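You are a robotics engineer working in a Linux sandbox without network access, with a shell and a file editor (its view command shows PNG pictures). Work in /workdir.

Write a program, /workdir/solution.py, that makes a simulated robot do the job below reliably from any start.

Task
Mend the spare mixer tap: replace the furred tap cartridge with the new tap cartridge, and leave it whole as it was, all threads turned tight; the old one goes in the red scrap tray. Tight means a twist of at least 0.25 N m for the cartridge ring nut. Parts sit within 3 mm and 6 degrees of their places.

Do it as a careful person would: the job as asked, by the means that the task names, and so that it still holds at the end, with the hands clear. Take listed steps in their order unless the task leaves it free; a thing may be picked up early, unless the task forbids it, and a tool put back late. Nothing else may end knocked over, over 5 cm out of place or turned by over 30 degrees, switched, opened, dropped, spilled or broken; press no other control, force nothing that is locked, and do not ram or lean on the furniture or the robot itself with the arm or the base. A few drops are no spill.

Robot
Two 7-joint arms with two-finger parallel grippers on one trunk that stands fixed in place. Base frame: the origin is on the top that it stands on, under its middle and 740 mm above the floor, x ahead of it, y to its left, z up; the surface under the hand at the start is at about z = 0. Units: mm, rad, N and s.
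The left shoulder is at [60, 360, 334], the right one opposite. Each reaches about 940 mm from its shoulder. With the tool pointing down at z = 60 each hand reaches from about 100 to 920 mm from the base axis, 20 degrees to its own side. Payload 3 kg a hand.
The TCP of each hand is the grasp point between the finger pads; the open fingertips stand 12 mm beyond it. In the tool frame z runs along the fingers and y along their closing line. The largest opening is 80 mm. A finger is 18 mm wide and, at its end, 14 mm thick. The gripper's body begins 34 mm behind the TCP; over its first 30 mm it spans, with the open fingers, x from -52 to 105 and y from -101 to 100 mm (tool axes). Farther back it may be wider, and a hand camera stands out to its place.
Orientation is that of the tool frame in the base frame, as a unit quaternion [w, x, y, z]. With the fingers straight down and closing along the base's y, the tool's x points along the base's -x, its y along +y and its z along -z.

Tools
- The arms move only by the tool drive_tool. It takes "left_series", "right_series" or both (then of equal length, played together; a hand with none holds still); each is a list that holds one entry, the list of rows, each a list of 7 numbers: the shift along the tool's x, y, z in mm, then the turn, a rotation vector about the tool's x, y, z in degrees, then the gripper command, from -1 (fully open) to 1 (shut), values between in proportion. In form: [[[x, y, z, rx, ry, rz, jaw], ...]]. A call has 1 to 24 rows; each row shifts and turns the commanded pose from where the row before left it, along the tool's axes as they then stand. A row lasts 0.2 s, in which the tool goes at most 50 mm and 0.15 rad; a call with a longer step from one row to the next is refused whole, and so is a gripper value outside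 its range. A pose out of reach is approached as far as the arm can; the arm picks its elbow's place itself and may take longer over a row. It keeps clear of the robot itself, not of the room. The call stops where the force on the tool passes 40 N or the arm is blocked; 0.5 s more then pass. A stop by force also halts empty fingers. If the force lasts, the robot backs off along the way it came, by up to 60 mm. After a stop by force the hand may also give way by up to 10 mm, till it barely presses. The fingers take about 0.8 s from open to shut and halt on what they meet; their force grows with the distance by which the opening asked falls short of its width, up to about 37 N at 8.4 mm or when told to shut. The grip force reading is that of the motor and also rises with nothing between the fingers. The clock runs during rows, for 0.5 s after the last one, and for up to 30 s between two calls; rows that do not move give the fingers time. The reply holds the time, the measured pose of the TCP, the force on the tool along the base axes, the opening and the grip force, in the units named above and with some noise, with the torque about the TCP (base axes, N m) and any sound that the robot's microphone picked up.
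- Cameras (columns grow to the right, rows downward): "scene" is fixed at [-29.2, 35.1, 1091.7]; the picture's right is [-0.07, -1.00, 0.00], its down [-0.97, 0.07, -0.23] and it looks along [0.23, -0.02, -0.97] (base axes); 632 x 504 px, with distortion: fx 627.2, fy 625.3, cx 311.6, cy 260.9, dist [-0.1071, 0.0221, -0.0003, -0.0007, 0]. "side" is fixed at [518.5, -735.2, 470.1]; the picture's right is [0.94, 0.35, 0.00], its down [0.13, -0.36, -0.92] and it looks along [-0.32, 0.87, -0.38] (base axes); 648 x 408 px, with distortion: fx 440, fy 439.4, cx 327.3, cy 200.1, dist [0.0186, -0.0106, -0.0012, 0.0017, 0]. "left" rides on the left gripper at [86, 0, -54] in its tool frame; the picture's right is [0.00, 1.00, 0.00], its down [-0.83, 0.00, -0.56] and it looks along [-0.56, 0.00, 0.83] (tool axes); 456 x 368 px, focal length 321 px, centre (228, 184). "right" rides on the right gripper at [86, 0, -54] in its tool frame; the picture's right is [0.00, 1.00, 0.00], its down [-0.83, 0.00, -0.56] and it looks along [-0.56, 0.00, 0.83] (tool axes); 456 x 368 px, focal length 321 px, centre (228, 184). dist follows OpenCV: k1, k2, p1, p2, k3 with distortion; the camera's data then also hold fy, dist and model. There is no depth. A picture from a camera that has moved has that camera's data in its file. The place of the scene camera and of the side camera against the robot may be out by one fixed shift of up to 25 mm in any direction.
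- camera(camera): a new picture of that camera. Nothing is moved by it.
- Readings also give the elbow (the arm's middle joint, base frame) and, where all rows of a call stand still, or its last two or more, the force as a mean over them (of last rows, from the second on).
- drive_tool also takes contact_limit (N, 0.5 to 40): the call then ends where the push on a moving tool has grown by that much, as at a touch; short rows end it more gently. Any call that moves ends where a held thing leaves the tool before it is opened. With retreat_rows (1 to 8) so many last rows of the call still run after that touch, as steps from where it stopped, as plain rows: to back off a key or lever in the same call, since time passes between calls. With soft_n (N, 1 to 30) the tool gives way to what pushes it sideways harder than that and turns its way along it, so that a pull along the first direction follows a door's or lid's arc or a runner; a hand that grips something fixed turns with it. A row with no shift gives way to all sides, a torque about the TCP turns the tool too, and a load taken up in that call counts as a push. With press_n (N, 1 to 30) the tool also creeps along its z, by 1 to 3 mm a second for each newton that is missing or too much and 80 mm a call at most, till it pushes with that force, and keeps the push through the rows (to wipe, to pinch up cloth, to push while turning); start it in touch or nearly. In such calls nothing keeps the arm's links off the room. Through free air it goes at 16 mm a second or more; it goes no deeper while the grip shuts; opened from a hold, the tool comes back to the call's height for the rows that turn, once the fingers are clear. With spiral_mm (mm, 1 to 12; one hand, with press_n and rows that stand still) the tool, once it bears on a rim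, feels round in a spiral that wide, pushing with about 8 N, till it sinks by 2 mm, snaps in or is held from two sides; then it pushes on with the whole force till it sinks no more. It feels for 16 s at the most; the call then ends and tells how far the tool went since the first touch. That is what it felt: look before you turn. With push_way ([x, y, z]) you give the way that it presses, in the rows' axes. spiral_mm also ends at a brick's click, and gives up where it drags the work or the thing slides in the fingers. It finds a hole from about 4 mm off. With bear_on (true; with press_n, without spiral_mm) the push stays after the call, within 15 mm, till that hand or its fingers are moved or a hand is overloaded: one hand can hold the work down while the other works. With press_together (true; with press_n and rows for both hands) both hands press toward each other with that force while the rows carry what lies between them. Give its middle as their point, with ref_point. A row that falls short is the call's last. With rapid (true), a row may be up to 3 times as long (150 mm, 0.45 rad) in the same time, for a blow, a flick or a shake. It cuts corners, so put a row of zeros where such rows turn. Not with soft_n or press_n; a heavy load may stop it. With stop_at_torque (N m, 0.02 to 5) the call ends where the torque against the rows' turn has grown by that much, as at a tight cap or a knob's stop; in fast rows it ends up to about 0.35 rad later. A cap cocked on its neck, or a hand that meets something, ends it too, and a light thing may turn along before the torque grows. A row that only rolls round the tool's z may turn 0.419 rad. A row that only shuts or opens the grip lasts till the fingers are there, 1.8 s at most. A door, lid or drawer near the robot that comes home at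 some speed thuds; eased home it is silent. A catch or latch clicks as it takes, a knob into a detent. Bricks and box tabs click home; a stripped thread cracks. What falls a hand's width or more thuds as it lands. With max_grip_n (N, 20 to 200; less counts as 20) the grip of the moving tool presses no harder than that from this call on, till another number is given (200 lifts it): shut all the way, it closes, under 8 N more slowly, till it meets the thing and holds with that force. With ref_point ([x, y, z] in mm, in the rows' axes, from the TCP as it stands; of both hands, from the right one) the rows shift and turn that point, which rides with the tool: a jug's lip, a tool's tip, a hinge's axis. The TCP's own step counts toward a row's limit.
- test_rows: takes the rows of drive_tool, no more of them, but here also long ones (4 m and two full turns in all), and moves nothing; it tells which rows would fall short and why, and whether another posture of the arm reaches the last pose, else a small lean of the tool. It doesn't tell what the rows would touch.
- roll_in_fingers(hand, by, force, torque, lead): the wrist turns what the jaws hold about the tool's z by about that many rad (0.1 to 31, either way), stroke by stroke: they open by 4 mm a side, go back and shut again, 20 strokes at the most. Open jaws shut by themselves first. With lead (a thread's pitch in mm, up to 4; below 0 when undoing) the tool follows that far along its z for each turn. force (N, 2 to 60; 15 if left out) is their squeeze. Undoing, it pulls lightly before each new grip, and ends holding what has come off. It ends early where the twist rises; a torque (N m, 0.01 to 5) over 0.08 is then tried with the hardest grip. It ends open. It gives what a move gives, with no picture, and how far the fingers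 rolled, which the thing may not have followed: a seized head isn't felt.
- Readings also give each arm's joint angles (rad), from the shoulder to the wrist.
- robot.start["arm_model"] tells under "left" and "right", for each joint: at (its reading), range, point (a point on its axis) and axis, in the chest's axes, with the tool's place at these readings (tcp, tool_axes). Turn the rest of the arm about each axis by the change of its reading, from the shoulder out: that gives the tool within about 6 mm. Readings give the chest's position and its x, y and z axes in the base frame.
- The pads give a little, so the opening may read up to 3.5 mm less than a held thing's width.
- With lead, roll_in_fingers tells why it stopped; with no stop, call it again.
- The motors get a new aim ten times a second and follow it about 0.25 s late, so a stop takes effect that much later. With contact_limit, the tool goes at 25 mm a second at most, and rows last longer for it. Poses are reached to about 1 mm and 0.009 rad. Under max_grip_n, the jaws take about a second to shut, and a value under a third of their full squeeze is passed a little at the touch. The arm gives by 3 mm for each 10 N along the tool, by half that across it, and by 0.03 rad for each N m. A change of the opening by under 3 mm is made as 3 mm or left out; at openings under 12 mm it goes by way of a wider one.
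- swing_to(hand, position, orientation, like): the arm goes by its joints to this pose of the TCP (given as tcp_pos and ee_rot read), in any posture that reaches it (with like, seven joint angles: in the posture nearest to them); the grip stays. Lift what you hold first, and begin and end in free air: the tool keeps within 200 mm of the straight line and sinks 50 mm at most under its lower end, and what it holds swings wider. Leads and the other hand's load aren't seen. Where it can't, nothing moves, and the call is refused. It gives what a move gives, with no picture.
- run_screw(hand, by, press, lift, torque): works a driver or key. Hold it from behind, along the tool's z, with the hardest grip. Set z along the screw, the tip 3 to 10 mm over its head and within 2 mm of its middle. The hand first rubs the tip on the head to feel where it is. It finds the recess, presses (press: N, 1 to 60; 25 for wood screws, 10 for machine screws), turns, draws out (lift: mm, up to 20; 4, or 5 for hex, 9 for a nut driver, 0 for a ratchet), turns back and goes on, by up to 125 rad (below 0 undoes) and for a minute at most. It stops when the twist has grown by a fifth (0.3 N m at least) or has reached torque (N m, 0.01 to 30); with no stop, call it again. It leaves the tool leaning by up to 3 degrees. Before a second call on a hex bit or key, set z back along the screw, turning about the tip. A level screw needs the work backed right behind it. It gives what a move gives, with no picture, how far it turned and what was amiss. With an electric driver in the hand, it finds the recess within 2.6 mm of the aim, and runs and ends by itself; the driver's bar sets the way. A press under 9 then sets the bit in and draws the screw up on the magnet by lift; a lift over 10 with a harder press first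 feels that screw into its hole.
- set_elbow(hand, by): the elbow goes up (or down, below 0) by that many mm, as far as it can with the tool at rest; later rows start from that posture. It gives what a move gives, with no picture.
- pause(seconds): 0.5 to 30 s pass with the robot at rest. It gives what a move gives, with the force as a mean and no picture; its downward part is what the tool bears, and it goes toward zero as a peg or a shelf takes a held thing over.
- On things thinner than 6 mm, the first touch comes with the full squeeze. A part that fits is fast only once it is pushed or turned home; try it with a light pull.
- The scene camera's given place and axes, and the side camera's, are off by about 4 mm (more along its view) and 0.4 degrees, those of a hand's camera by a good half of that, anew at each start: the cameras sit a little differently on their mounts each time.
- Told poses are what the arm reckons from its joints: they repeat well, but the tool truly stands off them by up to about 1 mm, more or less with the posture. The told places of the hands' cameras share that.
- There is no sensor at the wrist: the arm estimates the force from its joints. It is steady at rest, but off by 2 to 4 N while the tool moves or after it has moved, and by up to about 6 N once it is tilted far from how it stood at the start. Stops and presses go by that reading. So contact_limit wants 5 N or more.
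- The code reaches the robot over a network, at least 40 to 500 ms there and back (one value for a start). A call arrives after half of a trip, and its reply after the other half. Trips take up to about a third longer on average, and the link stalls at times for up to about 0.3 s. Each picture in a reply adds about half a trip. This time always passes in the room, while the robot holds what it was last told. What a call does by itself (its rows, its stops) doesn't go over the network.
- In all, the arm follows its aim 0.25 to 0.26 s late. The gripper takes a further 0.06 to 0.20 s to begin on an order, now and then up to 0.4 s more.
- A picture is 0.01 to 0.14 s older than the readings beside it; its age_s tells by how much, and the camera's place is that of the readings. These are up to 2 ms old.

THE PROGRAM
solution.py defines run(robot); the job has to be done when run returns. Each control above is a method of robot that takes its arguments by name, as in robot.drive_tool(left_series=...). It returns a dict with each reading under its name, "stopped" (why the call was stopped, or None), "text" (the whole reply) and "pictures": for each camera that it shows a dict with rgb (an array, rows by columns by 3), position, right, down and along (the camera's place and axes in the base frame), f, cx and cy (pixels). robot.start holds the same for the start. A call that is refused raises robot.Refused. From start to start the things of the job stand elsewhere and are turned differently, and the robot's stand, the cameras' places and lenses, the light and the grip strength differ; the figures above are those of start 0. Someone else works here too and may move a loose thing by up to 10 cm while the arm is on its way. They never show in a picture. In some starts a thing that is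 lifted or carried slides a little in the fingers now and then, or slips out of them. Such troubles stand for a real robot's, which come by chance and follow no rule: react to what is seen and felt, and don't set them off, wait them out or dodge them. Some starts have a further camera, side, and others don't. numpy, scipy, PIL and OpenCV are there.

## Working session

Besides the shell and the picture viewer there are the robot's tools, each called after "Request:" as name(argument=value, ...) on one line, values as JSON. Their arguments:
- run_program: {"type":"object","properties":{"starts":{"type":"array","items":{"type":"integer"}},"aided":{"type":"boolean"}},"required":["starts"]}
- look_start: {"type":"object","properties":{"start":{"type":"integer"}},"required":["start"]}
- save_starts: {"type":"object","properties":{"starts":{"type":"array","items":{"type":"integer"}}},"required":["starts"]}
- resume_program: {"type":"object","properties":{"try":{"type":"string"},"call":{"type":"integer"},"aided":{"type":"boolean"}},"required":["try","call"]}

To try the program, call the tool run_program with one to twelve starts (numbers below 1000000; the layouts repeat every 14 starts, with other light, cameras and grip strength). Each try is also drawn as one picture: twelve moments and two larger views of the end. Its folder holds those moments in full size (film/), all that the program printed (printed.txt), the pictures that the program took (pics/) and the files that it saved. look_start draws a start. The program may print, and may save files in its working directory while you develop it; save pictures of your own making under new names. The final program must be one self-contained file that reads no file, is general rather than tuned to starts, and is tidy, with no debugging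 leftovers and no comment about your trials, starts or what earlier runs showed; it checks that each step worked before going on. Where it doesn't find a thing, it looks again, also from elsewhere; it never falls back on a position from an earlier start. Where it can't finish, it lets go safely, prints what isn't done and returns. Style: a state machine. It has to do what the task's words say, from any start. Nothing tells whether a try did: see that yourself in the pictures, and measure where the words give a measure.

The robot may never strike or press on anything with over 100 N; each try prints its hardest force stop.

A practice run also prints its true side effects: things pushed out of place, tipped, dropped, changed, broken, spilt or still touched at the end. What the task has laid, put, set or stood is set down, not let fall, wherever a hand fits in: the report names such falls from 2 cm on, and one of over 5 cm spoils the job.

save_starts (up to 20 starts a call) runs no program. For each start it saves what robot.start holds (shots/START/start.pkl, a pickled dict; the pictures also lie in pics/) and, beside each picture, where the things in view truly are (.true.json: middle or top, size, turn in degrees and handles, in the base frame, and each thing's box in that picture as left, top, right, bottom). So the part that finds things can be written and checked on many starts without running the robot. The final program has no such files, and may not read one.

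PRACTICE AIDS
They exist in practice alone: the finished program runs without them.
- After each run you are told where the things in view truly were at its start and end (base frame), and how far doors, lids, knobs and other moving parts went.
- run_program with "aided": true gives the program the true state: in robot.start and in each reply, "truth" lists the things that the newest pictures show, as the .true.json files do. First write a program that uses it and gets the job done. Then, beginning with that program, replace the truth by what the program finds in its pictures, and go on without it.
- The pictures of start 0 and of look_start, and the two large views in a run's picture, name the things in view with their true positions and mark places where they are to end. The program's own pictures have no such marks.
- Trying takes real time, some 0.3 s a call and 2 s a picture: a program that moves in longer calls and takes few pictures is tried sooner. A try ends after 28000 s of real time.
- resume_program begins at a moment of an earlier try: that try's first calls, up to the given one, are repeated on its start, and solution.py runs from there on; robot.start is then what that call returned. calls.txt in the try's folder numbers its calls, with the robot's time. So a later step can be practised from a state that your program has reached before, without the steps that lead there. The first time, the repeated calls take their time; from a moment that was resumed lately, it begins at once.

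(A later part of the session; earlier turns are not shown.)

View /workdir/dev/m357.png

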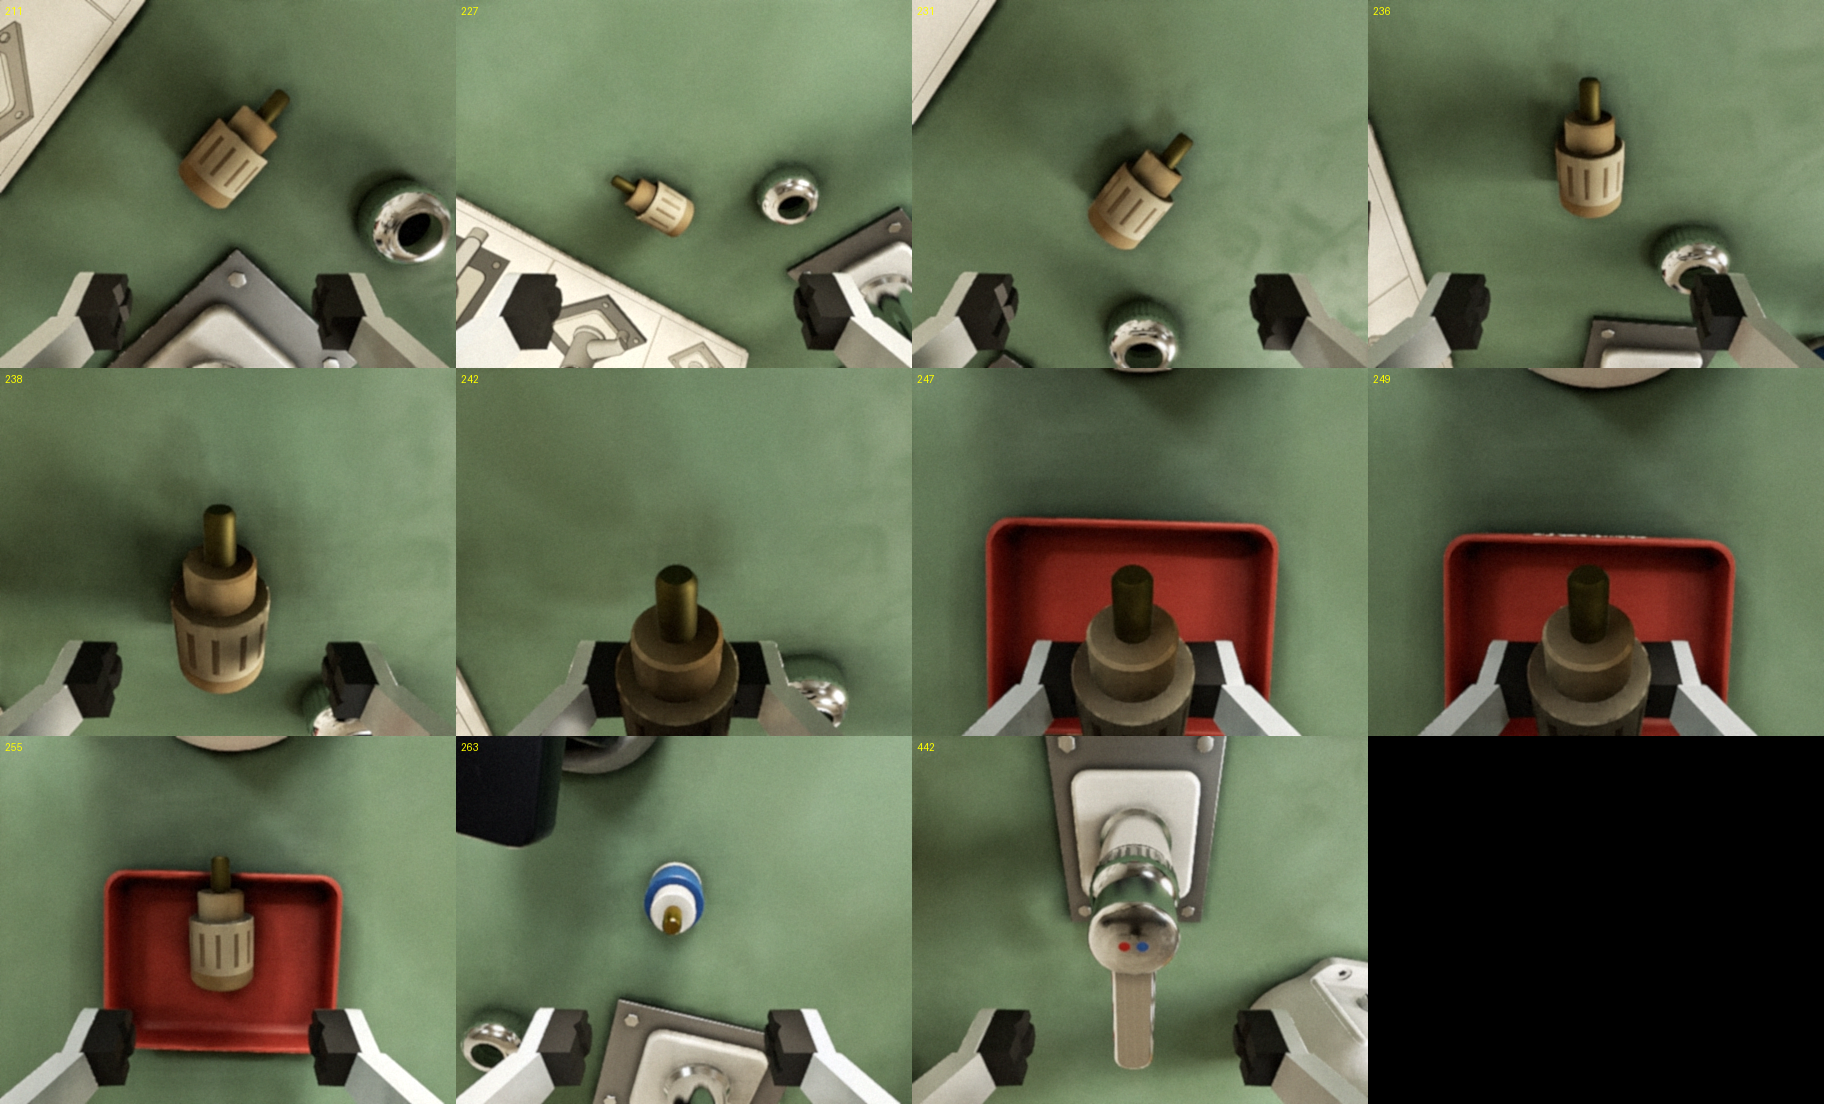

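```bash
cd /workdir && grep -nE "TRAY_|OLD ?=|NEW ?=|middle" solution.py | head -80; grep -n "def tray_poses" -A32 solution.py; grep -n "def shows_in_tray" -A22 solution.py; grep -n "def spot_tray_floor" -A32 solution.py; grep -n "def find_tray" -A30 solution.py; ls dev/src; cat dev/build.sh
```

```text
237:    """How a thing lies: the middle of its foot, and its axes (front, side, own up) as columns."""
448:        self.middle = self.balls[0, :3]
459:                yield Lie(point(place - lie.at(self.middle), z - self.lowest(lie)), lie.axes)
479:OLD = Part("old cartridge", [Solid([(0, 0), (16.5, 0), (17.4, 1.1)] + CARTRIDGE)],
482:NEW = Part("new cartridge", [Solid([(0, 0), (16.5, 0), (17.3, 1.1), (17.3, 8.7), (17.4, 8.7)] + CARTRIDGE)],
505:TRAY_FLOOR, TRAY_RIM = 4.0, 25.0
510:    """The middle of the tap's dark plate with the white plinth on it, or None; in doubt its outline decides."""
535:    """The tray's middle and the way its long side runs, or None."""
536:    points = GRID + 0.8 * TRAY_RIM * UP
541:        middle, size, angle = cv2.minAreaRect(outline)
547:            found.append((misfit, point(middle, 0), angle + 90 * (size[1] > size[0])))
554:    patches = blobs((view.from_above(view.red, GRID + 0.7 * TRAY_RIM * UP) > 0.5) & (distance < 200))
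630:        self.middle, self.height, self.radius = point(place, 0), height, radius
635:        rim = self.middle + (np.sign(ways @ self.axes.T) * self.half) @ self.axes + self.radius * ways
639:        aside = np.linalg.norm(np.maximum(abs((points - self.middle) @ self.axes.T) - self.half, 0), axis=-1)
711:        self.twist_middle = 45.0 if side == "right" else -45.0
752:        twist = wrap(pose[..., 3] - bearing(away) - self.twist_middle) + self.twist_middle
777:                   150 - abs(polar[..., 3] - self.twist_middle), 156 - abs(polar[..., 0])]
786:        upper, fore, mirror = upper - 14.6, fore % 360 + 12.1, np.sign(self.twist_middle)
805:        inward = level(bearing(wrist - self.shoulder) + 2 * self.twist_middle)
1004:        self.pose = self.pose - [0, 0, 0, np.sign(self.twist_middle) * turned, 0]
1065:        pose[:3] -= point(lie.at(self.part.middle) if lie.tilt > 8 else lie.foot, self.part.lowest(lie))
1167:        for twist in (0, 1.6 * self.arm.twist_middle):
1243:        back = max(HOVER, HAND_HEIGHT - lie.at(part.middle)[2])
1253:                return self.lose(part, lie.at(part.middle))
1265:        back = max(HOVER, HAND_HEIGHT - lie.at(part.middle)[2])
1276:            return self.lose(part, lie.at(part.middle))
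1277:        if not self.see_again(part, SEEN / 2) or apart(self.lies[part].at(part.middle), lie.at(part.middle)) > 12:
1278:            return self.lose(part, lie.at(part.middle))
1312:            return self.lose(part, lie.at(part.middle))
1317:        arm, height = self.arm, TRAY_RIM + 18
1320:            if arm.reach(raised(poses, height - TRAY_FLOOR), costs, 0, onward=TRAY_FLOOR - height) is None:
1323:            if floor is not None and apart(floor, self.held().at(OLD.middle)) < leeway:
1329:            arm.move(arm.pose + np.r_[(floor - self.held().at(OLD.middle))[:2] / 2, 0, 0, 0])
1330:            lie = self.touch_down(TRAY_FLOOR)
1435:            self.lose(self.part, self.held().at(self.part.middle))
1451:        poses = arm.pose + (places - point(lie.at(self.part.middle), self.part.lowest(self.held()) - 15)) @ np.eye(3, 5)
1525:        middle = self.lies[part].at(part.middle) if part in self.lies else None
1526:        return middle is not None and apart(middle, self.tap.foot) < 35 and middle[2] > 65
1533:        middle = lie.at(OLD.middle)
1535:        return self.surface(middle) == TRAY_FLOOR and (not leaning or self.losses_at(middle, 60) > 1)
1553:        self.room.things["tray"] = [Block(place, TRAY_RIM, 12, heading, np.array(TRAY) - 10)]
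1555:            Block(self.tray.foot + out * level(heading + turn), TRAY_RIM, 0, heading + turn, (0, along))
1642:        points = GRID + 0.7 * TRAY_RIM * UP
1698:        for thing, half, z in ((self.tap, PLINTH, 18.0), (self.tap, PLATE, 6.5), (self.tray, TRAY, TRAY_FLOOR)):
1720:        lies = [lie for lie in lies if self.losses_at(lie.at(part.middle), 12) < 3][:3]
1726:        place = guess.at(part.middle)
1739:        column, row = np.maximum(second.project(found.lie.at(part.middle)).astype(int) - 25, 0)
1748:        yaws = bearing(self.tap.foot - arm.shoulder) + arm.twist_middle + np.arange(-140, 141, 5.0)
1804:        places = lie.at([part.middle, (0, 0, part.skin[:, 2].max() / 2)])
1857:                poses.append(self.hold.pose_for(place, TRAY_FLOOR, outward + twist, pitch))
1907:                    self.lose(part, lie.at(part.middle))
1849:    def tray_poses(self):
1850-        """Poses that set the old cartridge in the tray, standing or lying; steep ones as a last resort."""
1851-        arm, poses, costs = self.arm, [], []
1852-        outward = bearing(self.tray.foot - arm.shoulder)
1853-        place, steepest = self.tray.foot + 8 * level(outward), -30 if self.handovers < 2 else -45
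1854-        for pitch, twist in product(np.arange(steepest, 21, 5.0), range(-120, 121, 30)):
1855-            tilt = abs(wrap(pitch - self.hold.upright_pitch))
1856-            if not self.hold.fall(pitch):
1857-                poses.append(self.hold.pose_for(place, TRAY_FLOOR, outward + twist, pitch))
1858-                costs.append(0.8 * min(tilt, abs(tilt - 90)))
1859-        poses = np.array(poses).reshape(-1, 5)
1860-        return poses, costs + arm.cost(poses, HOVER, ["tray", "tray's rim"], 50.0)
1861-
1862-    # Going places.
1863-
1864-    def reach_by_either(self, poses, costs, back, ignore, opening):
1865-        """Let whichever hand can go and wait so far behind the best of these poses. Returns that pose, or None."""
1866-        for arm in sorted(self.arms, key=lambda arm: arm is not self.taker()) if len(poses) else ():
1867-            total = costs + arm.cost(poses, back, ignore + ["arms"] * (arm is not self.arm), opening)
1868-            if np.isfinite(total).any():
1869-                self.bring_out(arm).jaws(opening)
1870-                pose = arm.reach(poses, total, back)
1871-                if pose is not None:
1872-                    return pose
1873-        return None
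1874-
1875-    def put_away(self, arm):
1876-        """An idle arm goes up and aside; one beside the tap points away from it, to leave the most room."""
1877-        outward = np.sign(arm.shoulder[1])
1878-        if arm.way_back is None:
1879-            poses = arm.aloft(outward * np.arange(30.0, -70, -10))
1880-            poses = np.vstack([poses[arm.clearance(poses) > arm.ROOMY], arm.home])
1881-            if arm.reach(poses, np.arange(len(poses)), 0) is None:
1640:    def shows_in_tray(self, view):
1641-        """Tell whether this picture shows something of the old cartridge's size amid the tray's red."""
1642-        points = GRID + 0.7 * TRAY_RIM * UP
1643-        red = (view.from_above(view.red, points) > 0.5) & (apart(GRID, self.tray.foot) < 190)
1644-        if not red.any():
1645-            return False
1646-        inside = cv2.fillConvexPoly(np.zeros(red.shape, np.uint8), cv2.convexHull(max(blobs(red), key=len)), 1)
1647-        other = cv2.erode(inside, disc(2)) & (view.from_above(~view.red & ~view.table, points) > 0.5)
1648-        return cv2.morphologyEx(other, cv2.MORPH_OPEN, disc(2)).any()
1649-
1650-    def find_tray(self, floor):
1651-        """The tray is not where it was: go by the piece of it that shows, or look for it from above."""
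1652-        found = floor, self.tray.heading
1653-        if floor is None:
1654-            self.put_away(self.arm)
1655-            found = spot_tray(self.overhead())
1656-            self.bring_out(self.arm)
1657-        if found is None:
1658-            raise Trouble("the scrap tray is not to be seen")
1659-        self.place_tray(*found)
1660-
1661-    def look_at(self, place, distance, unlike=None):
1662-        """A hand's picture of a place from this far, if possible from another side than a given view; or None."""
551:def spot_tray_floor(view, near):
552-    """A place that surely lies well inside the tray, even if only a piece of the tray shows; or None."""
553-    distance = apart(GRID, near)
554-    patches = blobs((view.from_above(view.red, GRID + 0.7 * TRAY_RIM * UP) > 0.5) & (distance < 200))
555-    if not patches:
556-        return None
557-    hull = cv2.convexHull(np.vstack([cells for cells in patches if len(cells) > max(map(len, patches)) / 5]))
558-    depth = CELL * ndimage.distance_transform_edt(cv2.fillConvexPoly(np.zeros(distance.shape, np.uint8), hull, 1))
559-    best = np.unravel_index((np.minimum(depth, 48) - distance / 8).argmax(), depth.shape)
560-    return GRID[best] if depth[best] > 36 else None
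561-
562-
563-def spot_blue(view):
564-    """Where the blue body of the new cartridge shows, or None."""
565-    points = GRID + 22 * UP
566-    blue, table = view.from_above(view.blue, points), view.from_above(view.table, points)
567-    around = cv2.filter2D(table, -1, disc(12) / disc(12).sum())
568-    amount = cv2.filter2D(blue, -1, disc(6).astype(np.float32)) * CELL ** 2
569-    off_mast = apart(GRID, np.zeros(2)) > 85
570-    score = cv2.GaussianBlur(amount * around * off_mast, (0, 0), 2)
571-    return GRID[np.unravel_index(score.argmax(), score.shape)] if score.max() > 70 else None
572-
573-
574-def spot_loose(view, known, near, span):
575-    """Places within the span where something small shows that is neither table nor known, the likeliest first."""
576-    points, plain = GRID + 15 * UP, view.table | view.red | known
577-    table, other = view.from_above(plain, points), view.from_above(~plain, points)
578-    ring = disc(16) - np.pad(disc(10), 6)
579-    inner, around, shown = (cv2.filter2D(image, -1, area / area.sum())
580-                            for image, area in ((other, disc(4)), (table, ring), (table + other, ring)))
581-    distance = apart(GRID, near)
582-    score = cv2.GaussianBlur(inner * around / np.maximum(shown, 0.3), (0, 0), 1.2)
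583-    peaks = (score == ndimage.maximum_filter(score, 9)) & (score > 0.25) & (distance < span)
1650:    def find_tray(self, floor):
1651-        """The tray is not where it was: go by the piece of it that shows, or look for it from above."""
1652-        found = floor, self.tray.heading
1653-        if floor is None:
1654-            self.put_away(self.arm)
1655-            found = spot_tray(self.overhead())
1656-            self.bring_out(self.arm)
1657-        if found is None:
1658-            raise Trouble("the scrap tray is not to be seen")
1659-        self.place_tray(*found)
1660-
1661-    def look_at(self, place, distance, unlike=None):
1662-        """A hand's picture of a place from this far, if possible from another side than a given view; or None."""
1663-        target = point(place, 110 if self.measured and apart(place, self.tap.foot) < 30 else 15)
1664-        yaws, pitches, farther = np.array(list(product(np.arange(0, 360, 15.0), (0, -15, -30, 15), (0, 100)))).T
1665-        poses = np.c_[np.tile(target, (len(yaws), 1)), yaws, pitches]
1666-        poses[:, :3] -= tool_axes(poses) @ CAMERA + (distance + farther[:, None]) * (tool_axes(poses) @ CAMERA_AIM)
1667-        poses[:, 2] = np.maximum(poses[:, 2], HAND_HEIGHT)
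1668-        costs = abs(pitches + 5) / 3 + farther / 3
1669-        if unlike:
1670-            costs += np.maximum(75 - abs(wrap(poses[:, 3] - bearing(target - unlike.origin))), 0) / 2
1671-        return None if self.reach_by_either(poses, costs, 0, [], 80.0) is None else self.arm.look()
1672-
1673-    def places_to_search(self, last):
1674-        """Where a part was last, then what has changed as seen from above, then all over the table."""
1675-        yield last
1676-        for arm in self.arms:
1677-            self.put_away(arm)
1678-        spots = self.strange_spots(self.overhead(), last, 900, self.overheads[0])
1679-        yield from sorted(spots, key=lambda spot: apart(spot, last))[:6]
1680-        places = GRID[45::45, 10::45].reshape(-1, 3)
a_head.py
b_view.py
c_parts.py
d_survey.py
e_motion.py
f_job.py
#!/bin/bash
# build.sh [extra dev files...]
cd /workdir; cat dev/src/[a-y]_*.py > solution.py; for f in "$@"; do cat $f >> solution.py; done; python3 -m py_compile solution.py && wc -l solution.py
```

```bash
cd /workdir && sed -n 60,330p solution.py
```

```text
    return np.array([place[0], place[1], z, yaw, pitch], float)


def poses_over(place, z, yaws):
    return np.array([pose_at(place, z, yaw) for yaw in yaws])


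def tool_axes(pose):
    """The tool's x, y and z axes, as columns, for one pose or an array of them."""
    ahead, pitch = level(pose[..., 3]), np.radians(pose[..., 4:5])
    x = -np.cos(pitch) * ahead - np.sin(pitch) * UP
    z = np.sin(pitch) * ahead - np.cos(pitch) * UP
    return np.stack([x, np.cross(z, x), z], axis=-1)


def pose_of(place, axes):
    """The pose of a tool with these axes, leaving out any slant of its closing line."""
    yaw = bearing(axes[:, 1]) - 90
    return np.r_[place, yaw, np.degrees(np.arctan2(axes[:, 2] @ level(yaw), -axes[2, 2]))]


def apart(a, b):
    """The level distance between places."""
    return np.linalg.norm(a[..., :2] - b[..., :2], axis=-1)


def raised(pose, height):
    return pose + [0, 0, height, 0, 0]


def backed_off(pose, distance):
    """The pose moved back along its own fingers."""
    return pose - distance * tool_axes(pose)[..., 2] @ np.eye(3, 5)


def pivot(start, end):
    """The place round which a level turn takes the one pose into the other."""
    chord, turn = (end - start)[:3], np.radians(end[3] - start[3])
    return (start + end)[:3] / 2 + np.cross(UP, chord) / 2 / np.tan(turn / 2)


def distance_to_segment(points, a, b):
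    along = np.clip((points - a) @ (b - a) / max((b - a) @ (b - a), 1e-9), 0, 1)
    return np.linalg.norm(points - a - along[..., None] * (b - a), axis=-1)


# ---------------------------------------------------------------------------------- pictures

TABLE_TINT = np.array([-0.14, 0.0, -0.25])       # log red, green and blue less log green


class View:
    """One picture with the camera that took it."""

    def __init__(self, picture):
        self.rgb = np.ascontiguousarray(picture["rgb"][..., :3])
        self.told_origin = np.array(picture["position"], float)
        self.told_axes = unit(np.array([picture[k] for k in ("right", "down", "along")], float))
        self.focal = np.array([picture["f"], picture.get("fy", picture["f"])], float)
        self.centre = np.array([picture["cx"], picture["cy"]], float) - 0.5
        self.lens = np.array(picture.get("dist", np.zeros(5)), float)
        self.origin, self.axes = self.told_origin, self.told_axes
        self.kept = np.ones(self.rgb.shape[:2], np.float32)     # 0 where its edges have been wiped out

    def correct(self, mount):
        """Apply the error of the camera's mount: a shift and a turn, in the camera's own axes."""
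        self.origin = self.told_origin + mount[:3] @ self.told_axes
        self.axes = Rotation.from_rotvec(np.radians(mount[3:])).as_matrix() @ self.told_axes
        return self

    def project(self, points):
        """The pixels of these points; far outside the picture for those that it cannot show."""
        local = (points - self.origin) @ self.axes.T
        flat = local[..., :2] / np.maximum(local[..., 2:], 1e-3)
        square = np.minimum((flat ** 2).sum(axis=-1, keepdims=True), 2.0)
        return flat * (1 + self.lens[0] * square + self.lens[1] * square ** 2) * self.focal + self.centre

    def on_level(self, pixels, z):
        """The points at height z that these pixels show."""
        seen = flat = (np.asarray(pixels, float) - self.centre) / self.focal
        for _ in range(5):
            square = (flat ** 2).sum(axis=-1, keepdims=True)
            flat = seen / (1 + self.lens[0] * square + self.lens[1] * square ** 2)
        rays = flat @ self.axes[:2] + self.axes[2]
        return self.origin + rays * (z - self.origin[2]) / np.minimum(rays[..., 2:], -1e-3)

    def sample(self, image, points):
        """The values of an image of this view at these points."""
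        pixels = self.project(points)
        return ndimage.map_coordinates(image, [pixels[..., 1], pixels[..., 0]], order=1)

    def from_above(self, image, points):
        """An image of this view, redrawn on a grid of points; zero where it shows nothing."""
        pixels = np.clip(self.project(points), -10, 5000).astype(np.float32)
        return cv2.remap(image.astype(np.float32), pixels, None, cv2.INTER_LINEAR)

    @cached_property
    def logs(self):
        """Log red, green and blue, with the colour cast taken out by the table, the greenest large thing."""
        logs = np.log(cv2.GaussianBlur(self.rgb.astype(np.float32), (0, 0), 0.7) + 12)
        tint = logs - logs[..., 1:2]
        green = tint @ [-0.65, 0, -0.35] * (abs((tint - TABLE_TINT) @ [1, 0, -1]) < 0.45)
        greenest = np.percentile(green, 95)
        if greenest > 0.1:
            logs -= (np.median(tint[green > greenest / 2], axis=0) - TABLE_TINT).astype(np.float32)
        return logs

    @cached_property
    def blue(self):
        r, g, b = cv2.split(self.logs)
        return np.clip(np.minimum((b - g) / 0.2, (b - r - 0.12) / 0.3), 0, 1)

    @cached_property
    def red(self):
        r, g, b = cv2.split(self.logs)
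        return (r - g > 0.45) & (g - b < 0.6 * (r - g))

    @cached_property
    def table(self):
        r, g, b = cv2.split(self.logs)
        clipped = self.rgb.max(axis=2) > 240        # such pixels have no true colour
        return (g - 0.65 * r - 0.35 * b > 0.08) & (g > r + 0.01) & (g > b) & ~clipped

    @cached_property
    def edges(self):
        """Each pixel's edge, fine and blurred: its strength times the phasor of twice its direction."""
        image = cv2.GaussianBlur(np.sqrt(self.rgb.astype(np.float32) + 6), (0, 0), 0.8)
        slope = (cv2.Scharr(image, -1, 1, 0) + 1j * cv2.Scharr(image, -1, 0, 1)) / 32
        phasor = (slope ** 2).mean(axis=2)
        strength = np.sqrt(abs(phasor)) + 1e-6
        phasor /= strength * (ndimage.maximum_filter(strength, 5) + 2.5 * np.median(strength) + 0.02)
        return [ndimage.gaussian_filter(phasor, blur) for blur in (0.0, 1.8)]

    def covered(self, shapes):
        """The pixels that these convex shapes cover, each given by its corners."""
        mask = np.zeros(self.rgb.shape[:2], np.uint8)
        for corners in shapes:
            cv2.fillConvexPoly(mask, cv2.convexHull(np.clip(self.project(corners), -3000, 3000).astype(np.int32)), 1)
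        return mask > 0

    def unchanged(self, before):
        """The pixels that look as they did in an earlier view of the same, fixed camera."""
        change = self.logs - before.logs
        return abs(change - np.median(change, axis=(0, 1))).max(axis=2) < 0.25

    def without(self, pixels, points):
        """This view with its edges wiped out at these pixels and round these points."""
        view = copy(self)
        view.kept = (~pixels).astype(np.float32)
        for pixel in np.rint(self.project(points)).astype(int).tolist():
            cv2.circle(view.kept, pixel, 4, 0, -1)
        view.edges = [edges * view.kept for edges in self.edges]
        return view


def blobs(mask):
    """The connected patches of a mask, each as an array of (column, row) pairs."""
    labels, _ = ndimage.label(mask, np.ones((3, 3)))
    return [np.argwhere(labels[box] == n + 1)[:, ::-1] + [box[1].start, box[0].start]
            for n, box in enumerate(ndimage.find_objects(labels))]


def disc(radius):
    return cv2.getStructuringElement(cv2.MORPH_ELLIPSE, (2 * round(radius) + 1,) * 2)


# ------------------------------------------------------------------------------------ shapes

CHANCE = 0.15           # the share of its edges that a thing may seem to show where it is not
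SEEN = 0.22             # the share from which on it counts as seen
GLIMPSED = 0.17         # the same for a thing that is seen from two sides
FLAT = (5, 5, 0, 0, 0, 5)       # leeways for a fit: on a level surface, and any way at all
FREE = (5, 5, 5, 9, 9, 9)
MOUNT_ERROR = np.array([2.0, 2.0, 2.0, 0.2, 0.2, 0.2])


class Lie:
    """How a thing lies: the middle of its foot, and its axes (front, side, own up) as columns."""

    def __init__(self, foot, axes=np.eye(3)):
        self.foot, self.axes = np.array(foot, float), axes

    @classmethod
    def standing(cls, place, z=0.0, heading=0.0):
        return cls(point(place, z), np.stack([level(heading), level(heading + 90), UP], axis=1))

    @property
    def heading(self):
        return bearing(self.axes[:, 1]) - 90

    @property
    def tilt(self):
        return np.degrees(np.arccos(np.clip(self.axes[2, 2], -1, 1)))

    def at(self, points):
        return self.foot + np.asarray(points, float) @ self.axes.T

    @classmethod
    def of_tool(cls, pose):
        return cls(pose[:3], tool_axes(pose))

    def local(self, points):
        return (points - self.foot) @ self.axes

    def out_of(self, frame):
        """This lie, given within that frame, as it is outside of it."""
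        return Lie(frame.at(self.foot), frame.axes @ self.axes)

    def within(self, frame):
        return Lie(frame.local(self.foot), frame.axes.T @ self.axes)

    def nudged(self, change):
        """Turned about the origin by the last three numbers, and shifted by the first three."""
        return self.out_of(Lie(change[:3], Rotation.from_rotvec(change[3:], degrees=True).as_matrix()))


class Solid:
    """A profile of (radius, height) corners, swept round an upright axis or round a rectangle."""

    SPACING = 3.0

    def __init__(self, profile, half=(0.0, 0.0), ahead=0.0, slope=0.0):
        self.half, self.ahead, self.slope, self.base = np.array(half, float), ahead, slope, 0.0
        profile = np.array(profile, float)
        self.mask = np.zeros((600, 200), np.uint8)
        cv2.fillPoly(self.mask, [np.rint(4 * profile).astype(np.int32)], 1)
        self.mask = cv2.erode(self.mask, disc(2))

        arc = max(int(profile[:, 0].max() / 2.2), 5)
        track = []              # place, outward direction, turn and straight length of each piece of the sweep
        for quarter, corner in enumerate([(1, 1), (-1, 1), (-1, -1), (1, -1)]):
            corner, side = point(self.half * corner, 0), 2 * half[quarter % 2]
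            track += [(corner, 90 * (quarter + (n + 0.5) / arc), 90 / arc, 0) for n in range(arc)]
            pieces = int(np.ceil(side / (1.5 * self.SPACING)))
            track += [(corner + side * (n + 0.5) / pieces * level(90 * quarter + 180), 90 * quarter + 90, 0,
                       side / pieces) for n in range(pieces)]
        runs = np.diff(profile, axis=0)
        normals = unit(runs[:, ::-1] * [1, -1])
        edges = []              # place, run, the normals on either side, and whether it is a crease
        for place, angle, turn, straight in track:
            def swept(flat, aside=0.0):
                return flat[0] * level(angle + aside) + flat[1] * UP

            for corner, before, after in zip(profile[1:], normals, normals[1:]):
                run = (straight + corner[0] * np.radians(turn)) * level(angle + 90)
                edges.append((place + swept(corner), run, swept(before), swept(after), before @ after < 0.75))
            for corner, run, normal in zip(profile, runs, normals) if turn else ():
                pieces = int(np.ceil(np.linalg.norm(run) / self.SPACING)) * (normal[0] > 0.2)
                edges += [(place + swept(corner + run * (n + 0.5) / pieces), swept(run) / pieces,
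                           swept(normal, -turn / 2), swept(normal, turn / 2), False) for n in range(pieces)]
        self.places, self.runs, self.before, self.after, self.crease = map(np.array, zip(*edges))
        for vectors in (self.places, self.runs):
            vectors[:, 2] += slope * vectors[:, 0]
        self.places[:, 0] += ahead

    def lifted(self, height):
        solid = copy(self)
        solid.places, solid.base = self.places + height * UP, height
        return solid

    def holds(self, points):
        x, y, z = points[..., 0] - self.ahead, points[..., 1], points[..., 2] - self.base
        radius = np.hypot(np.maximum(abs(x) - self.half[0], 0), np.maximum(abs(y) - self.half[1], 0))
        cells = np.rint(4 * np.array([z - self.slope * x, radius])).astype(int)
        return self.mask[np.clip(cells[0], 0, 599), np.clip(cells[1], 0, 199)] & (cells[0] > 1)


class Outline:
    """The edges that a thing made of these solids shows in a view, when it lies so."""

    def __init__(self, solids, lie, view):
```

```bash
cd /workdir && sed -n 430,550p solution.py
```

```text
    values, _ = polish(np.zeros(9), lambda x: [Outline(solids, placed(x), view) for view in views], cost)
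    return placed(values), values[3:]


# ------------------------------------------------------------------------------------- parts

class Part:
    """A round part. Its heights count from its foot."""

    def __init__(self, name, solids, seat, grips, balls, tipping, falls):
        self.name, self.solids = name, solids
        self.seat = seat                            # the height of its foot when it is home in the tap
        self.grips = grips                          # heights at which the TCP may hold it, with its width there
        self.grip, self.width = grips[0]
        self.balls = np.array(balls, float)         # x, y, z, radius: they enclose it
        self.tipping = tipping                      # the tilt up to which it falls back on its foot
        self.falls = falls                          # how else it may rest: roll, dip, headings worth trying
        self.middle = self.balls[0, :3]
        self.skin = np.vstack([solid.places for solid in solids])

    def lowest(self, lie):
        return lie.at(self.skin)[:, 2].min()

    def rests(self, place, z):
        """The ways in which it may rest at a place, on a level surface at height z."""
        for roll, dip, headings in [(0, 0, 48 if len(self.solids) > 1 else 1)] + self.falls:
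            for heading in np.arange(headings) * 360 / headings:
                lie = Lie((0, 0, 0), Rotation.from_euler("xyz", [roll, dip, heading], degrees=True).as_matrix())
                yield Lie(point(place - lie.at(self.middle), z - self.lowest(lie)), lie.axes)


TAP = [Solid([(0, 18), (26.8, 18), (23.2, 22), (23.2, 78.2), (20.5, 78.2), (20.5, 94.5), (19, 94.5),
              (19, 61), (0, 61)]),
       Solid([(0, 0), (1, 0), (1, 6.5), (0, 6.5)], half=(77.9, 57.7)),
       Solid([(0, 6.5), (11.9, 6.5), (11.9, 13), (10.7, 16.1), (8.1, 17.9), (0, 18)], half=(37.4, 33))]
CARTRIDGE = [(17.4, 34.3), (16.6, 35.1), (12, 35.1), (12, 47.8), (10.8, 49), (4.7, 49), (4.7, 66), (3.6, 67.5), (0, 68)]
LEVER = Part("lever",
             [Solid([(0, 0), (20.7, 0), (20.4, 22.4), (17.2, 24.8), (12, 26.8), (0, 27.5)]),
              Solid([(0, 22.5), (9.2, 22.5), (10.7, 24), (10.7, 25.3), (9.2, 26.8), (0, 26.8)],
                    half=(28.4, 0), ahead=49.1, slope=0.12)],
             seat=113.5, grips=[(14.3, 42.0), (4.0, 42.0)], tipping=42,
             falls=[(180, -3, 48), (90, 7, 48), (-90, 7, 48)],
             balls=[(0, 0, 14, 24), (38, 0, 24, 13), (58, 0, 26, 13), (78, 0, 28, 13)])
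NUT = Part("ring nut",
           [Solid([(21.5, 13.5), (21.5, 0), (24.7, 0), (24.9, 11), (23.6, 16), (20.5, 20.5), (17, 24), (12.5, 24.5),
                   (12.5, 13.5), (21.5, 13.5), (21.5, 13)])],
           seat=84.0, grips=[(13.3, 50.0), (8.0, 50.0)], tipping=57, falls=[(180, 0, 1), (90, 0, 24)],
           balls=[(0, 0, 12, 27)])
OLD = Part("old cartridge", [Solid([(0, 0), (16.5, 0), (17.4, 1.1)] + CARTRIDGE)],
           seat=61.0, grips=[(50.3, 24.0), (52.8, 24.0), (20.0, 35.0)], tipping=28, falls=[(90, 0, 36)],
           balls=[(0, 0, 18, 23), (0, 0, 54, 20)])
NEW = Part("new cartridge", [Solid([(0, 0), (16.5, 0), (17.3, 1.1), (17.3, 8.7), (17.4, 8.7)] + CARTRIDGE)],
           seat=OLD.seat, grips=OLD.grips, tipping=OLD.tipping, falls=OLD.falls, balls=OLD.balls)
MOUTH, STEM_TOP = 95.0, 129.0
THREAD_PITCH, THREAD_TURN = 1.5, 1080.0


def assembly(parts):
    """The tap with these parts in their places."""
    return TAP + [solid.lifted(part.seat) for part in parts for solid in part.solids]


def search_tap(view, place):
    """The best fit of the tap as it is before the job, standing near this place."""
    lies = [Lie.standing(place, 0, turn) for turn in range(0, 360, 6)]
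    return search(assembly([LEVER, NUT, OLD]), lies, view, 36, FLAT)


# ------------------------------------------------------------------------- the table from afar

CELL = 4.0
GRID = np.dstack([*np.meshgrid(np.arange(-100, 900, CELL), np.arange(-850, 850, CELL), indexing="ij"),
                  np.zeros((250, 425))])
PLATE, PLINTH, TRAY = (80, 60), (50, 42), (65, 50)       # half lengths and half widths
TRAY_FLOOR, TRAY_RIM = 4.0, 25.0


@cache
def spot_tap(view):
    """The middle of the tap's dark plate with the white plinth on it, or None; in doubt its outline decides."""
    points = GRID + 10 * UP
    table = view.from_above(view.table, points)
    grey = view.from_above(~view.table & ~view.red, points)
    light = view.from_above(view.logs.mean(axis=2), points)
    x, y = np.meshgrid(*[np.arange(-32, 33) * CELL] * 2, indexing="ij")
    best = np.zeros(table.shape)
    for angle in range(0, 180, 10):
        cos, sin, _ = level(angle)

        def box(half, margin):
            return (abs(x * cos + y * sin) < half[0] + margin) & (abs(y * cos - x * sin) < half[1] + margin)

        def mean(image, area):
            return cv2.filter2D(image, -1, (area / area.sum()).astype(np.float32))

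        contrast = mean(light, box(PLINTH, -3) & ~box(PLINTH, -14)) - mean(light, box(PLATE, -3) & ~box(PLINTH, 4))
        score = mean(grey, box(PLATE, -3)) ** 3 * mean(table, box(PLATE, 18) & ~box(PLATE, 6))
        best = np.maximum(best, score * np.clip(contrast / 0.3, 0, 1))
    peaks = (best == ndimage.maximum_filter(best, 31)) & (best > 0.3)
    likely = GRID[peaks][np.argsort(-best[peaks])][:2]
    return next((place for place in likely if best.max() > 0.6 or search_tap(view, place).share > SEEN), None)


def spot_tray(view):
    """The tray's middle and the way its long side runs, or None."""
    points = GRID + 0.8 * TRAY_RIM * UP
    table = view.from_above(view.table, points) > 0.5
    found = []
    for cells in blobs(view.from_above(view.red, points) > 0.5):
        outline = GRID[cells[:, 1], cells[:, 0], :2].astype(np.float32)
        middle, size, angle = cv2.minAreaRect(outline)
        patch = np.zeros(table.shape, np.uint8)
        cv2.fillConvexPoly(patch, cv2.convexHull(cells.astype(np.int32)), 1)
        border = cv2.dilate(patch, disc(4)) > cv2.dilate(patch, disc(2))
        misfit = abs(max(size) - 2 * TRAY[0]) + abs(min(size) - 2 * TRAY[1])
        if min(size) > 40 and max(size) < 175 and table[border].mean() > 0.4:
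            found.append((misfit, point(middle, 0), angle + 90 * (size[1] > size[0])))
    return min(found, key=lambda item: item[0])[1:] if found else None
```

```bash
cd /workdir && sed -n 1040,1316p solution.py
```

```text
        for end in np.linspace(start[0], turn, int(abs(turn - start[0]) // 50) + 2)[1:]:
            touched, arc = True, self.aloft(np.linspace(self.polar(self.pose)[0], end, 9))
            with suppress(OutOfReach):
                touched = self.drive(self.steps(arc[1:], 40.0), contact_limit=14)
            if touched:
                self.move(self.aloft(self.polar(self.pose)[0] - 8 * np.sign(turn - start[0])))
            self.swing(self.pose)
            if touched:
                return


class Hold(NamedTuple):
    """A part in the fingers, with its lie in the tool's axes."""
    part: Part
    lie: Lie

    @property
    def upright_pitch(self):
        """The pitch at which the part would be upright."""
        return wrap(20 - np.degrees(np.arctan2(self.lie.axes[0, 2], -self.lie.axes[2, 2]))) - 20

    def pose_for(self, place, z, yaw, pitch=None):
        """The pose that has the part over the place, its lowest point at z; upright, if no pitch is given."""
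        pose = pose_at(place, z, yaw, self.upright_pitch if pitch is None else pitch)
        lie = self.lie.out_of(Lie((0, 0, 0), tool_axes(pose)))
        pose[:3] -= point(lie.at(self.part.middle) if lie.tilt > 8 else lie.foot, self.part.lowest(lie))
        return pose

    def fall(self, pitch):
        """How far over a surface the part still is when the hand, at this pitch, can go no lower."""
        return max(least_height(pitch) - 1 - self.pose_for((0, 0), 0, 0, pitch)[2], 0)

    def best_pitch(self):
        """The pitch for putting the part down on its foot or else on its side, and what speaks against it."""
        def cost(pitch):
            tilt = abs(pitch - self.upright_pitch)
            steady = tilt < self.part.tipping or abs(tilt - 90) < 3 and self.part is not NUT
            return (tilt + 1.5 * self.fall(pitch) if steady and self.fall(pitch) < 36 else 200 + abs(pitch) / 10), pitch

        pitches = np.linspace(np.clip(self.upright_pitch, -91, 50), 0, 47 if abs(self.upright_pitch) > 20 else 3)
        return min(map(cost, pitches))[::-1]
# --------------------------------------------------------------------------------------- job

HOVER = 65.0            # a grasp is looked at from this far back
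HAND_HEIGHT = 105.0     # the least height of an empty hand on its way
CARRY_HEIGHT = 40.0     # how high a part is lifted off the table
SAG = 20.0              # how much lower a part may hang that has slipped
TIGHT_TWIST = 0.5       # N m, twice what the ring nut needs
PITCHES = (0, -12, -25, -35, -50, 12, 22, 30, 36)                         # of the grasps worth trying
LAST_RESORTS = ((62, []), (80, []), (80, ["margin"]), (80, ["margin", "robot"]))    # openings, and what to disregard
LEVER_TURNS = np.array([0, 12, -12, 24, -24, 180, 168, 192, 156, 204.0])     # of the hand against the handle


class State(Enum):
    SURVEY = auto()         # map the table from above
    LOOK_ROUND = auto()     # look for the tap and the tray with the hands' cameras
    MEASURE_TAP = auto()    # find the tap exactly with the hand's camera
    DECIDE = auto()         # choose the next step from where the parts are
    FETCH = auto()          # take a part up from the table, or pull it off the tap
    SHIFT = auto()          # get any hold on a part that lies too cramped for a proper one
    UNSCREW = auto()        # undo the ring nut and lift it off
    PARK = auto()           # stand the held part on the table
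    SCRAP = auto()          # set the old cartridge down in the tray
    MOUNT = auto()          # put the held part on the tap
    TIGHTEN = auto()        # screw the ring nut tight
    SEARCH = auto()         # look for a part that is not where it was
    RECOVER = auto()        # get clear after a step has gone wrong
    RESCUE = auto()         # put a part that is held askew down in the open
    INSPECT = auto()        # look the finished job over and withdraw
    GIVE_UP = auto()        # let go safely and say what is not done
    DONE = auto()


class Job:
    """The state machine. Each state does one step, checks it, and returns the next state."""

    STEPS, TROUBLES = 160, 14       # it gives up after so many of either

    def __init__(self, robot):
        self.robot, self.room = robot, Room()
        self.arms = [Arm(robot, side, self.room) for side in ("left", "right")]
        self.worker = self.scrapper = None  # the arms that are to work on the tap and to go to the tray
        self.arm = None                     # the arm that is in use
        self.tap = self.tray = None
        self.overheads, self.close_views = [], []
        self.scene_shift = np.zeros(3)      # the error of the scene camera's told place
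        self.measured = False
        self.lies = {}                      # the parts that are not in the hand, as last seen
        self.lost = {}                      # the parts to be searched for, with the places where they last were
        self.losses = []                    # each part that was lost, with the place
        self.part = None                    # the part that the present step is about
        self.hold = None                    # how the hand holds it, while it does
        self.screwed = THREAD_TURN          # how far the ring nut is turned on
        self.axis = None                    # where the ring nut's axis is, as seen and then as felt
        self.strokes = None                 # the yaws between which the hand can turn the ring nut
        self.lever_costs = None             # what speaks against each of the LEVER_TURNS on the tap
        self.scrapped, self.fitted = False, []
        self.handovers = 0                  # how often the old cartridge has been left to the other hand

    def run(self):
        state, troubles = State.SURVEY, 0
        for step in count():
            if state is State.DONE:
                return
            try:
                if state is not State.GIVE_UP and (step > self.STEPS or troubles > self.TROUBLES):
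                    raise Stuck("too much has gone wrong")
                state = getattr(self, state.name.lower())()
            except (Trouble, self.robot.Refused) as trouble:
                print(f"{state.name.lower()}: {trouble}")
                state, troubles = State.RECOVER, troubles + 1
            except Exception as reason:
                print(f"Giving up: {reason}.")
                state = State.DONE if state is State.GIVE_UP else State.GIVE_UP

    # The states.

    def survey(self):
        pictures = self.robot.start["pictures"]
        self.overheads = [View(pictures["scene"])]
        self.close_views = [View(pictures[arm.side]) for arm in self.arms]
        self.spot_layout()
        for arm in self.arms[::-1]:
            self.put_away(arm)
        self.overheads.insert(0, self.overhead())
        self.spot_layout()
        self.arm, rest = self.arms[0], self.arms[0].pose
        for twist in (0, 1.6 * self.arm.twist_middle):
            if self.arm.travel(rest + [0, 0, 0, twist, 0]):
                self.close_views.append(self.arm.look())
        self.spot_layout()
        return State.MEASURE_TAP if self.tap and self.tray else State.LOOK_ROUND

    def look_round(self):
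        for x, y in product((230, 480), (230, 0, -230)):
            self.close_views += filter(None, [self.look_at((x, y), 480)])
            self.spot_layout()
            if self.tap and self.tray:
                return State.MEASURE_TAP
        raise Stuck("the tap or the scrap tray is nowhere to be seen")

    def measure_tap(self):
        arm = self.worker = self.scrapper = self.bring_out(self.arms[0])
        self.see_past(arm)
        rough, whole = self.tap.foot, assembly([LEVER, NUT, OLD])
        poses = np.vstack([poses_over(rough, z, np.arange(0, 360, 15.0)) for z in (235, 335)])
        while True:
            pose = arm.reach(poses, arm.cost(poses, 0) + poses[:, 2], 0)
            if pose is None:
                raise Stuck("the tap cannot be made out from close by")
            views = [arm.look()]
            found = fit(whole, search_tap(views[0], rough).lie, views, (5, 5, 3, 0, 0, 5))
            if found.share > 0.3 and pose[2] < LAYERS[-1]:
                break
            poses = poses[(poses[:, 2] != pose[2]) | (abs(wrap(poses[:, 3] - pose[3])) > 25)]
            self.close_views += views
            self.map_room()
        self.place_tap(found.lie)
        for z, sides in ((225, (0.05, 0.9)), (175, (0.92, 0.5, 0.05))):
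            low, high = self.yaw_window(z, 140, 80)
            for side in sides:
                if arm.travel(pose_at(self.tap.foot, z, low + side * (high - low))):
                    arm.raise_elbow()
                    views.append(arm.look())
        tap, arm.mount = calibrate(whole, self.tap, views)
        self.place_tap(tap)

        self.scene_shift = tap.foot - rough
        for view in self.overheads:
            view.origin = view.told_origin + self.scene_shift
        self.overheads.append(self.overhead())
        self.close_views += views
        self.measured, self.axis = True, tap.foot
        self.spot_layout()
        self.strokes = self.yaw_window(NUT.seat + NUT.grip, 120, NUT.width + 16)
        self.lever_costs = self.rate_lever_turns()
        if NEW not in self.lies:
            self.lost[NEW] = tap.foot
        return State.DECIDE

    def decide(self):
        due = next((part for part in (NEW, NUT, LEVER) if part not in self.fitted), None)
        in_the_way = [part for part in (LEVER, NUT, OLD, NEW) if part not in self.fitted and self.on_tap(part)]
        if self.hold:
            if self.part is OLD:
                return State.SCRAP
            return State.MOUNT if self.part is due and self.scrapped and not in_the_way else State.PARK
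        if self.lost:
            self.part = next(iter(self.lost))
            return State.SEARCH
        if due is NUT and in_the_way == [NUT] and self.on_thread():
            return State.TIGHTEN
        self.part = in_the_way[0] if in_the_way else due if self.scrapped else OLD
        if self.part is None:
            return State.INSPECT
        return State.UNSCREW if self.part is NUT and self.on_thread() else State.FETCH

    def fetch(self):
        part, lie = self.part, self.lies[self.part]
        from_tap, grasps = self.on_tap(part), self.grasps(part, lie)
        if not grasps:
            return State.SHIFT
        poses, widths, costs = grasps
        back = max(HOVER, HAND_HEIGHT - lie.at(part.middle)[2])
        opening = min(widths[costs.argmin()] + (26 if from_tap else 34), 80)
        pose = self.reach_by_either(poses, costs, back, self.around(part), opening)
        if pose is None:
            return State.SHIFT
        width, grasp = widths[(poses == pose).all(axis=1)][0], Lie.of_tool(pose).within(lie)

        for distance in (0,) if from_tap else (28, 0):
            if not self.see_again(part, SEEN if distance else SEEN / 2):
                self.arm.retreat(backed_off(pose, back))
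                return self.lose(part, lie.at(part.middle))
            tool = grasp.out_of(self.lies[part])
            if apart(tool.foot, pose) > 9 and distance:
                return State.DECIDE
            self.approach(backed_off(pose_of(tool.foot, tool.axes), distance))
        self.close_on(width)
        self.take_up(self.lies[part])
        self.lift()
        return State.DECIDE

    def shift(self):
        part, lie = self.part, self.lies[self.part]
        back = max(HOVER, HAND_HEIGHT - lie.at(part.middle)[2])
        for opening, ignore in () if self.on_tap(part) else LAST_RESORTS:
            poses = self.rough_grasps(part, lie, opening)
            costs = abs(poses[:, 4]) / 3 + poses[:, 2]
            if "robot" in ignore:
                costs = -2 * self.room.clearance(backed_off(poses, 90)[:, :3], 0.0, self.arm)
            pose = self.reach_by_either(poses, costs, back, self.around(part) + ignore, opening)
            if pose is not None:
                break
        else:
            print(f"Neither hand can get at what looks like the {part.name}.")
            return self.lose(part, lie.at(part.middle))
        if not self.see_again(part, SEEN / 2) or apart(self.lies[part].at(part.middle), lie.at(part.middle)) > 12:
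            return self.lose(part, lie.at(part.middle))
        self.approach(pose)
        self.arm.grip = self.arm.jaws(*np.linspace(opening, 0, 12), 0)
        self.take_up(lie)
        return State.RESCUE if self.arm.grip > 4 else State.RECOVER

    def unscrew(self):
        low, high = self.strokes
        arm = self.grip_nut(low)
        while True:
            self.screwed -= high - low
            self.stroke(high)
            if self.screwed < 240:
                z = arm.measured()[2]
                arm.move(raised(arm.pose, 4.5), rest=3)
                if arm.measured()[2] > z + 3 and arm.force()[2] > -5:
                    break
            if self.screwed < -THREAD_TURN:
                raise Stuck("the ring nut does not come loose")
            self.grip_nut(low, again=True)
        self.screwed = 0.0
        self.take_up(Lie.standing(self.axis, arm.measured()[2] - NUT.grip))
        self.lift()
        return State.DECIDE

    def park(self):
        arm, part = self.arm, self.part
        poses, costs = self.free_spots()
        pose = arm.reach(raised(poses, CARRY_HEIGHT), costs, 0, onward=-CARRY_HEIGHT - 4)
        if pose is None:
            raise Stuck(f"there is no room for the {part.name}")
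        lie = self.touch_down(0.0)
        self.release()
        if lie.tilt > 8 or part.lowest(lie) > 4:
            return self.lose(part, lie.at(part.middle))
        self.note(part, Lie.standing(lie.foot, 0, lie.heading))
        return State.DECIDE if self.see_again(part, SEEN / 2) else self.lose(part, lie.foot)

    def scrap(self):
```

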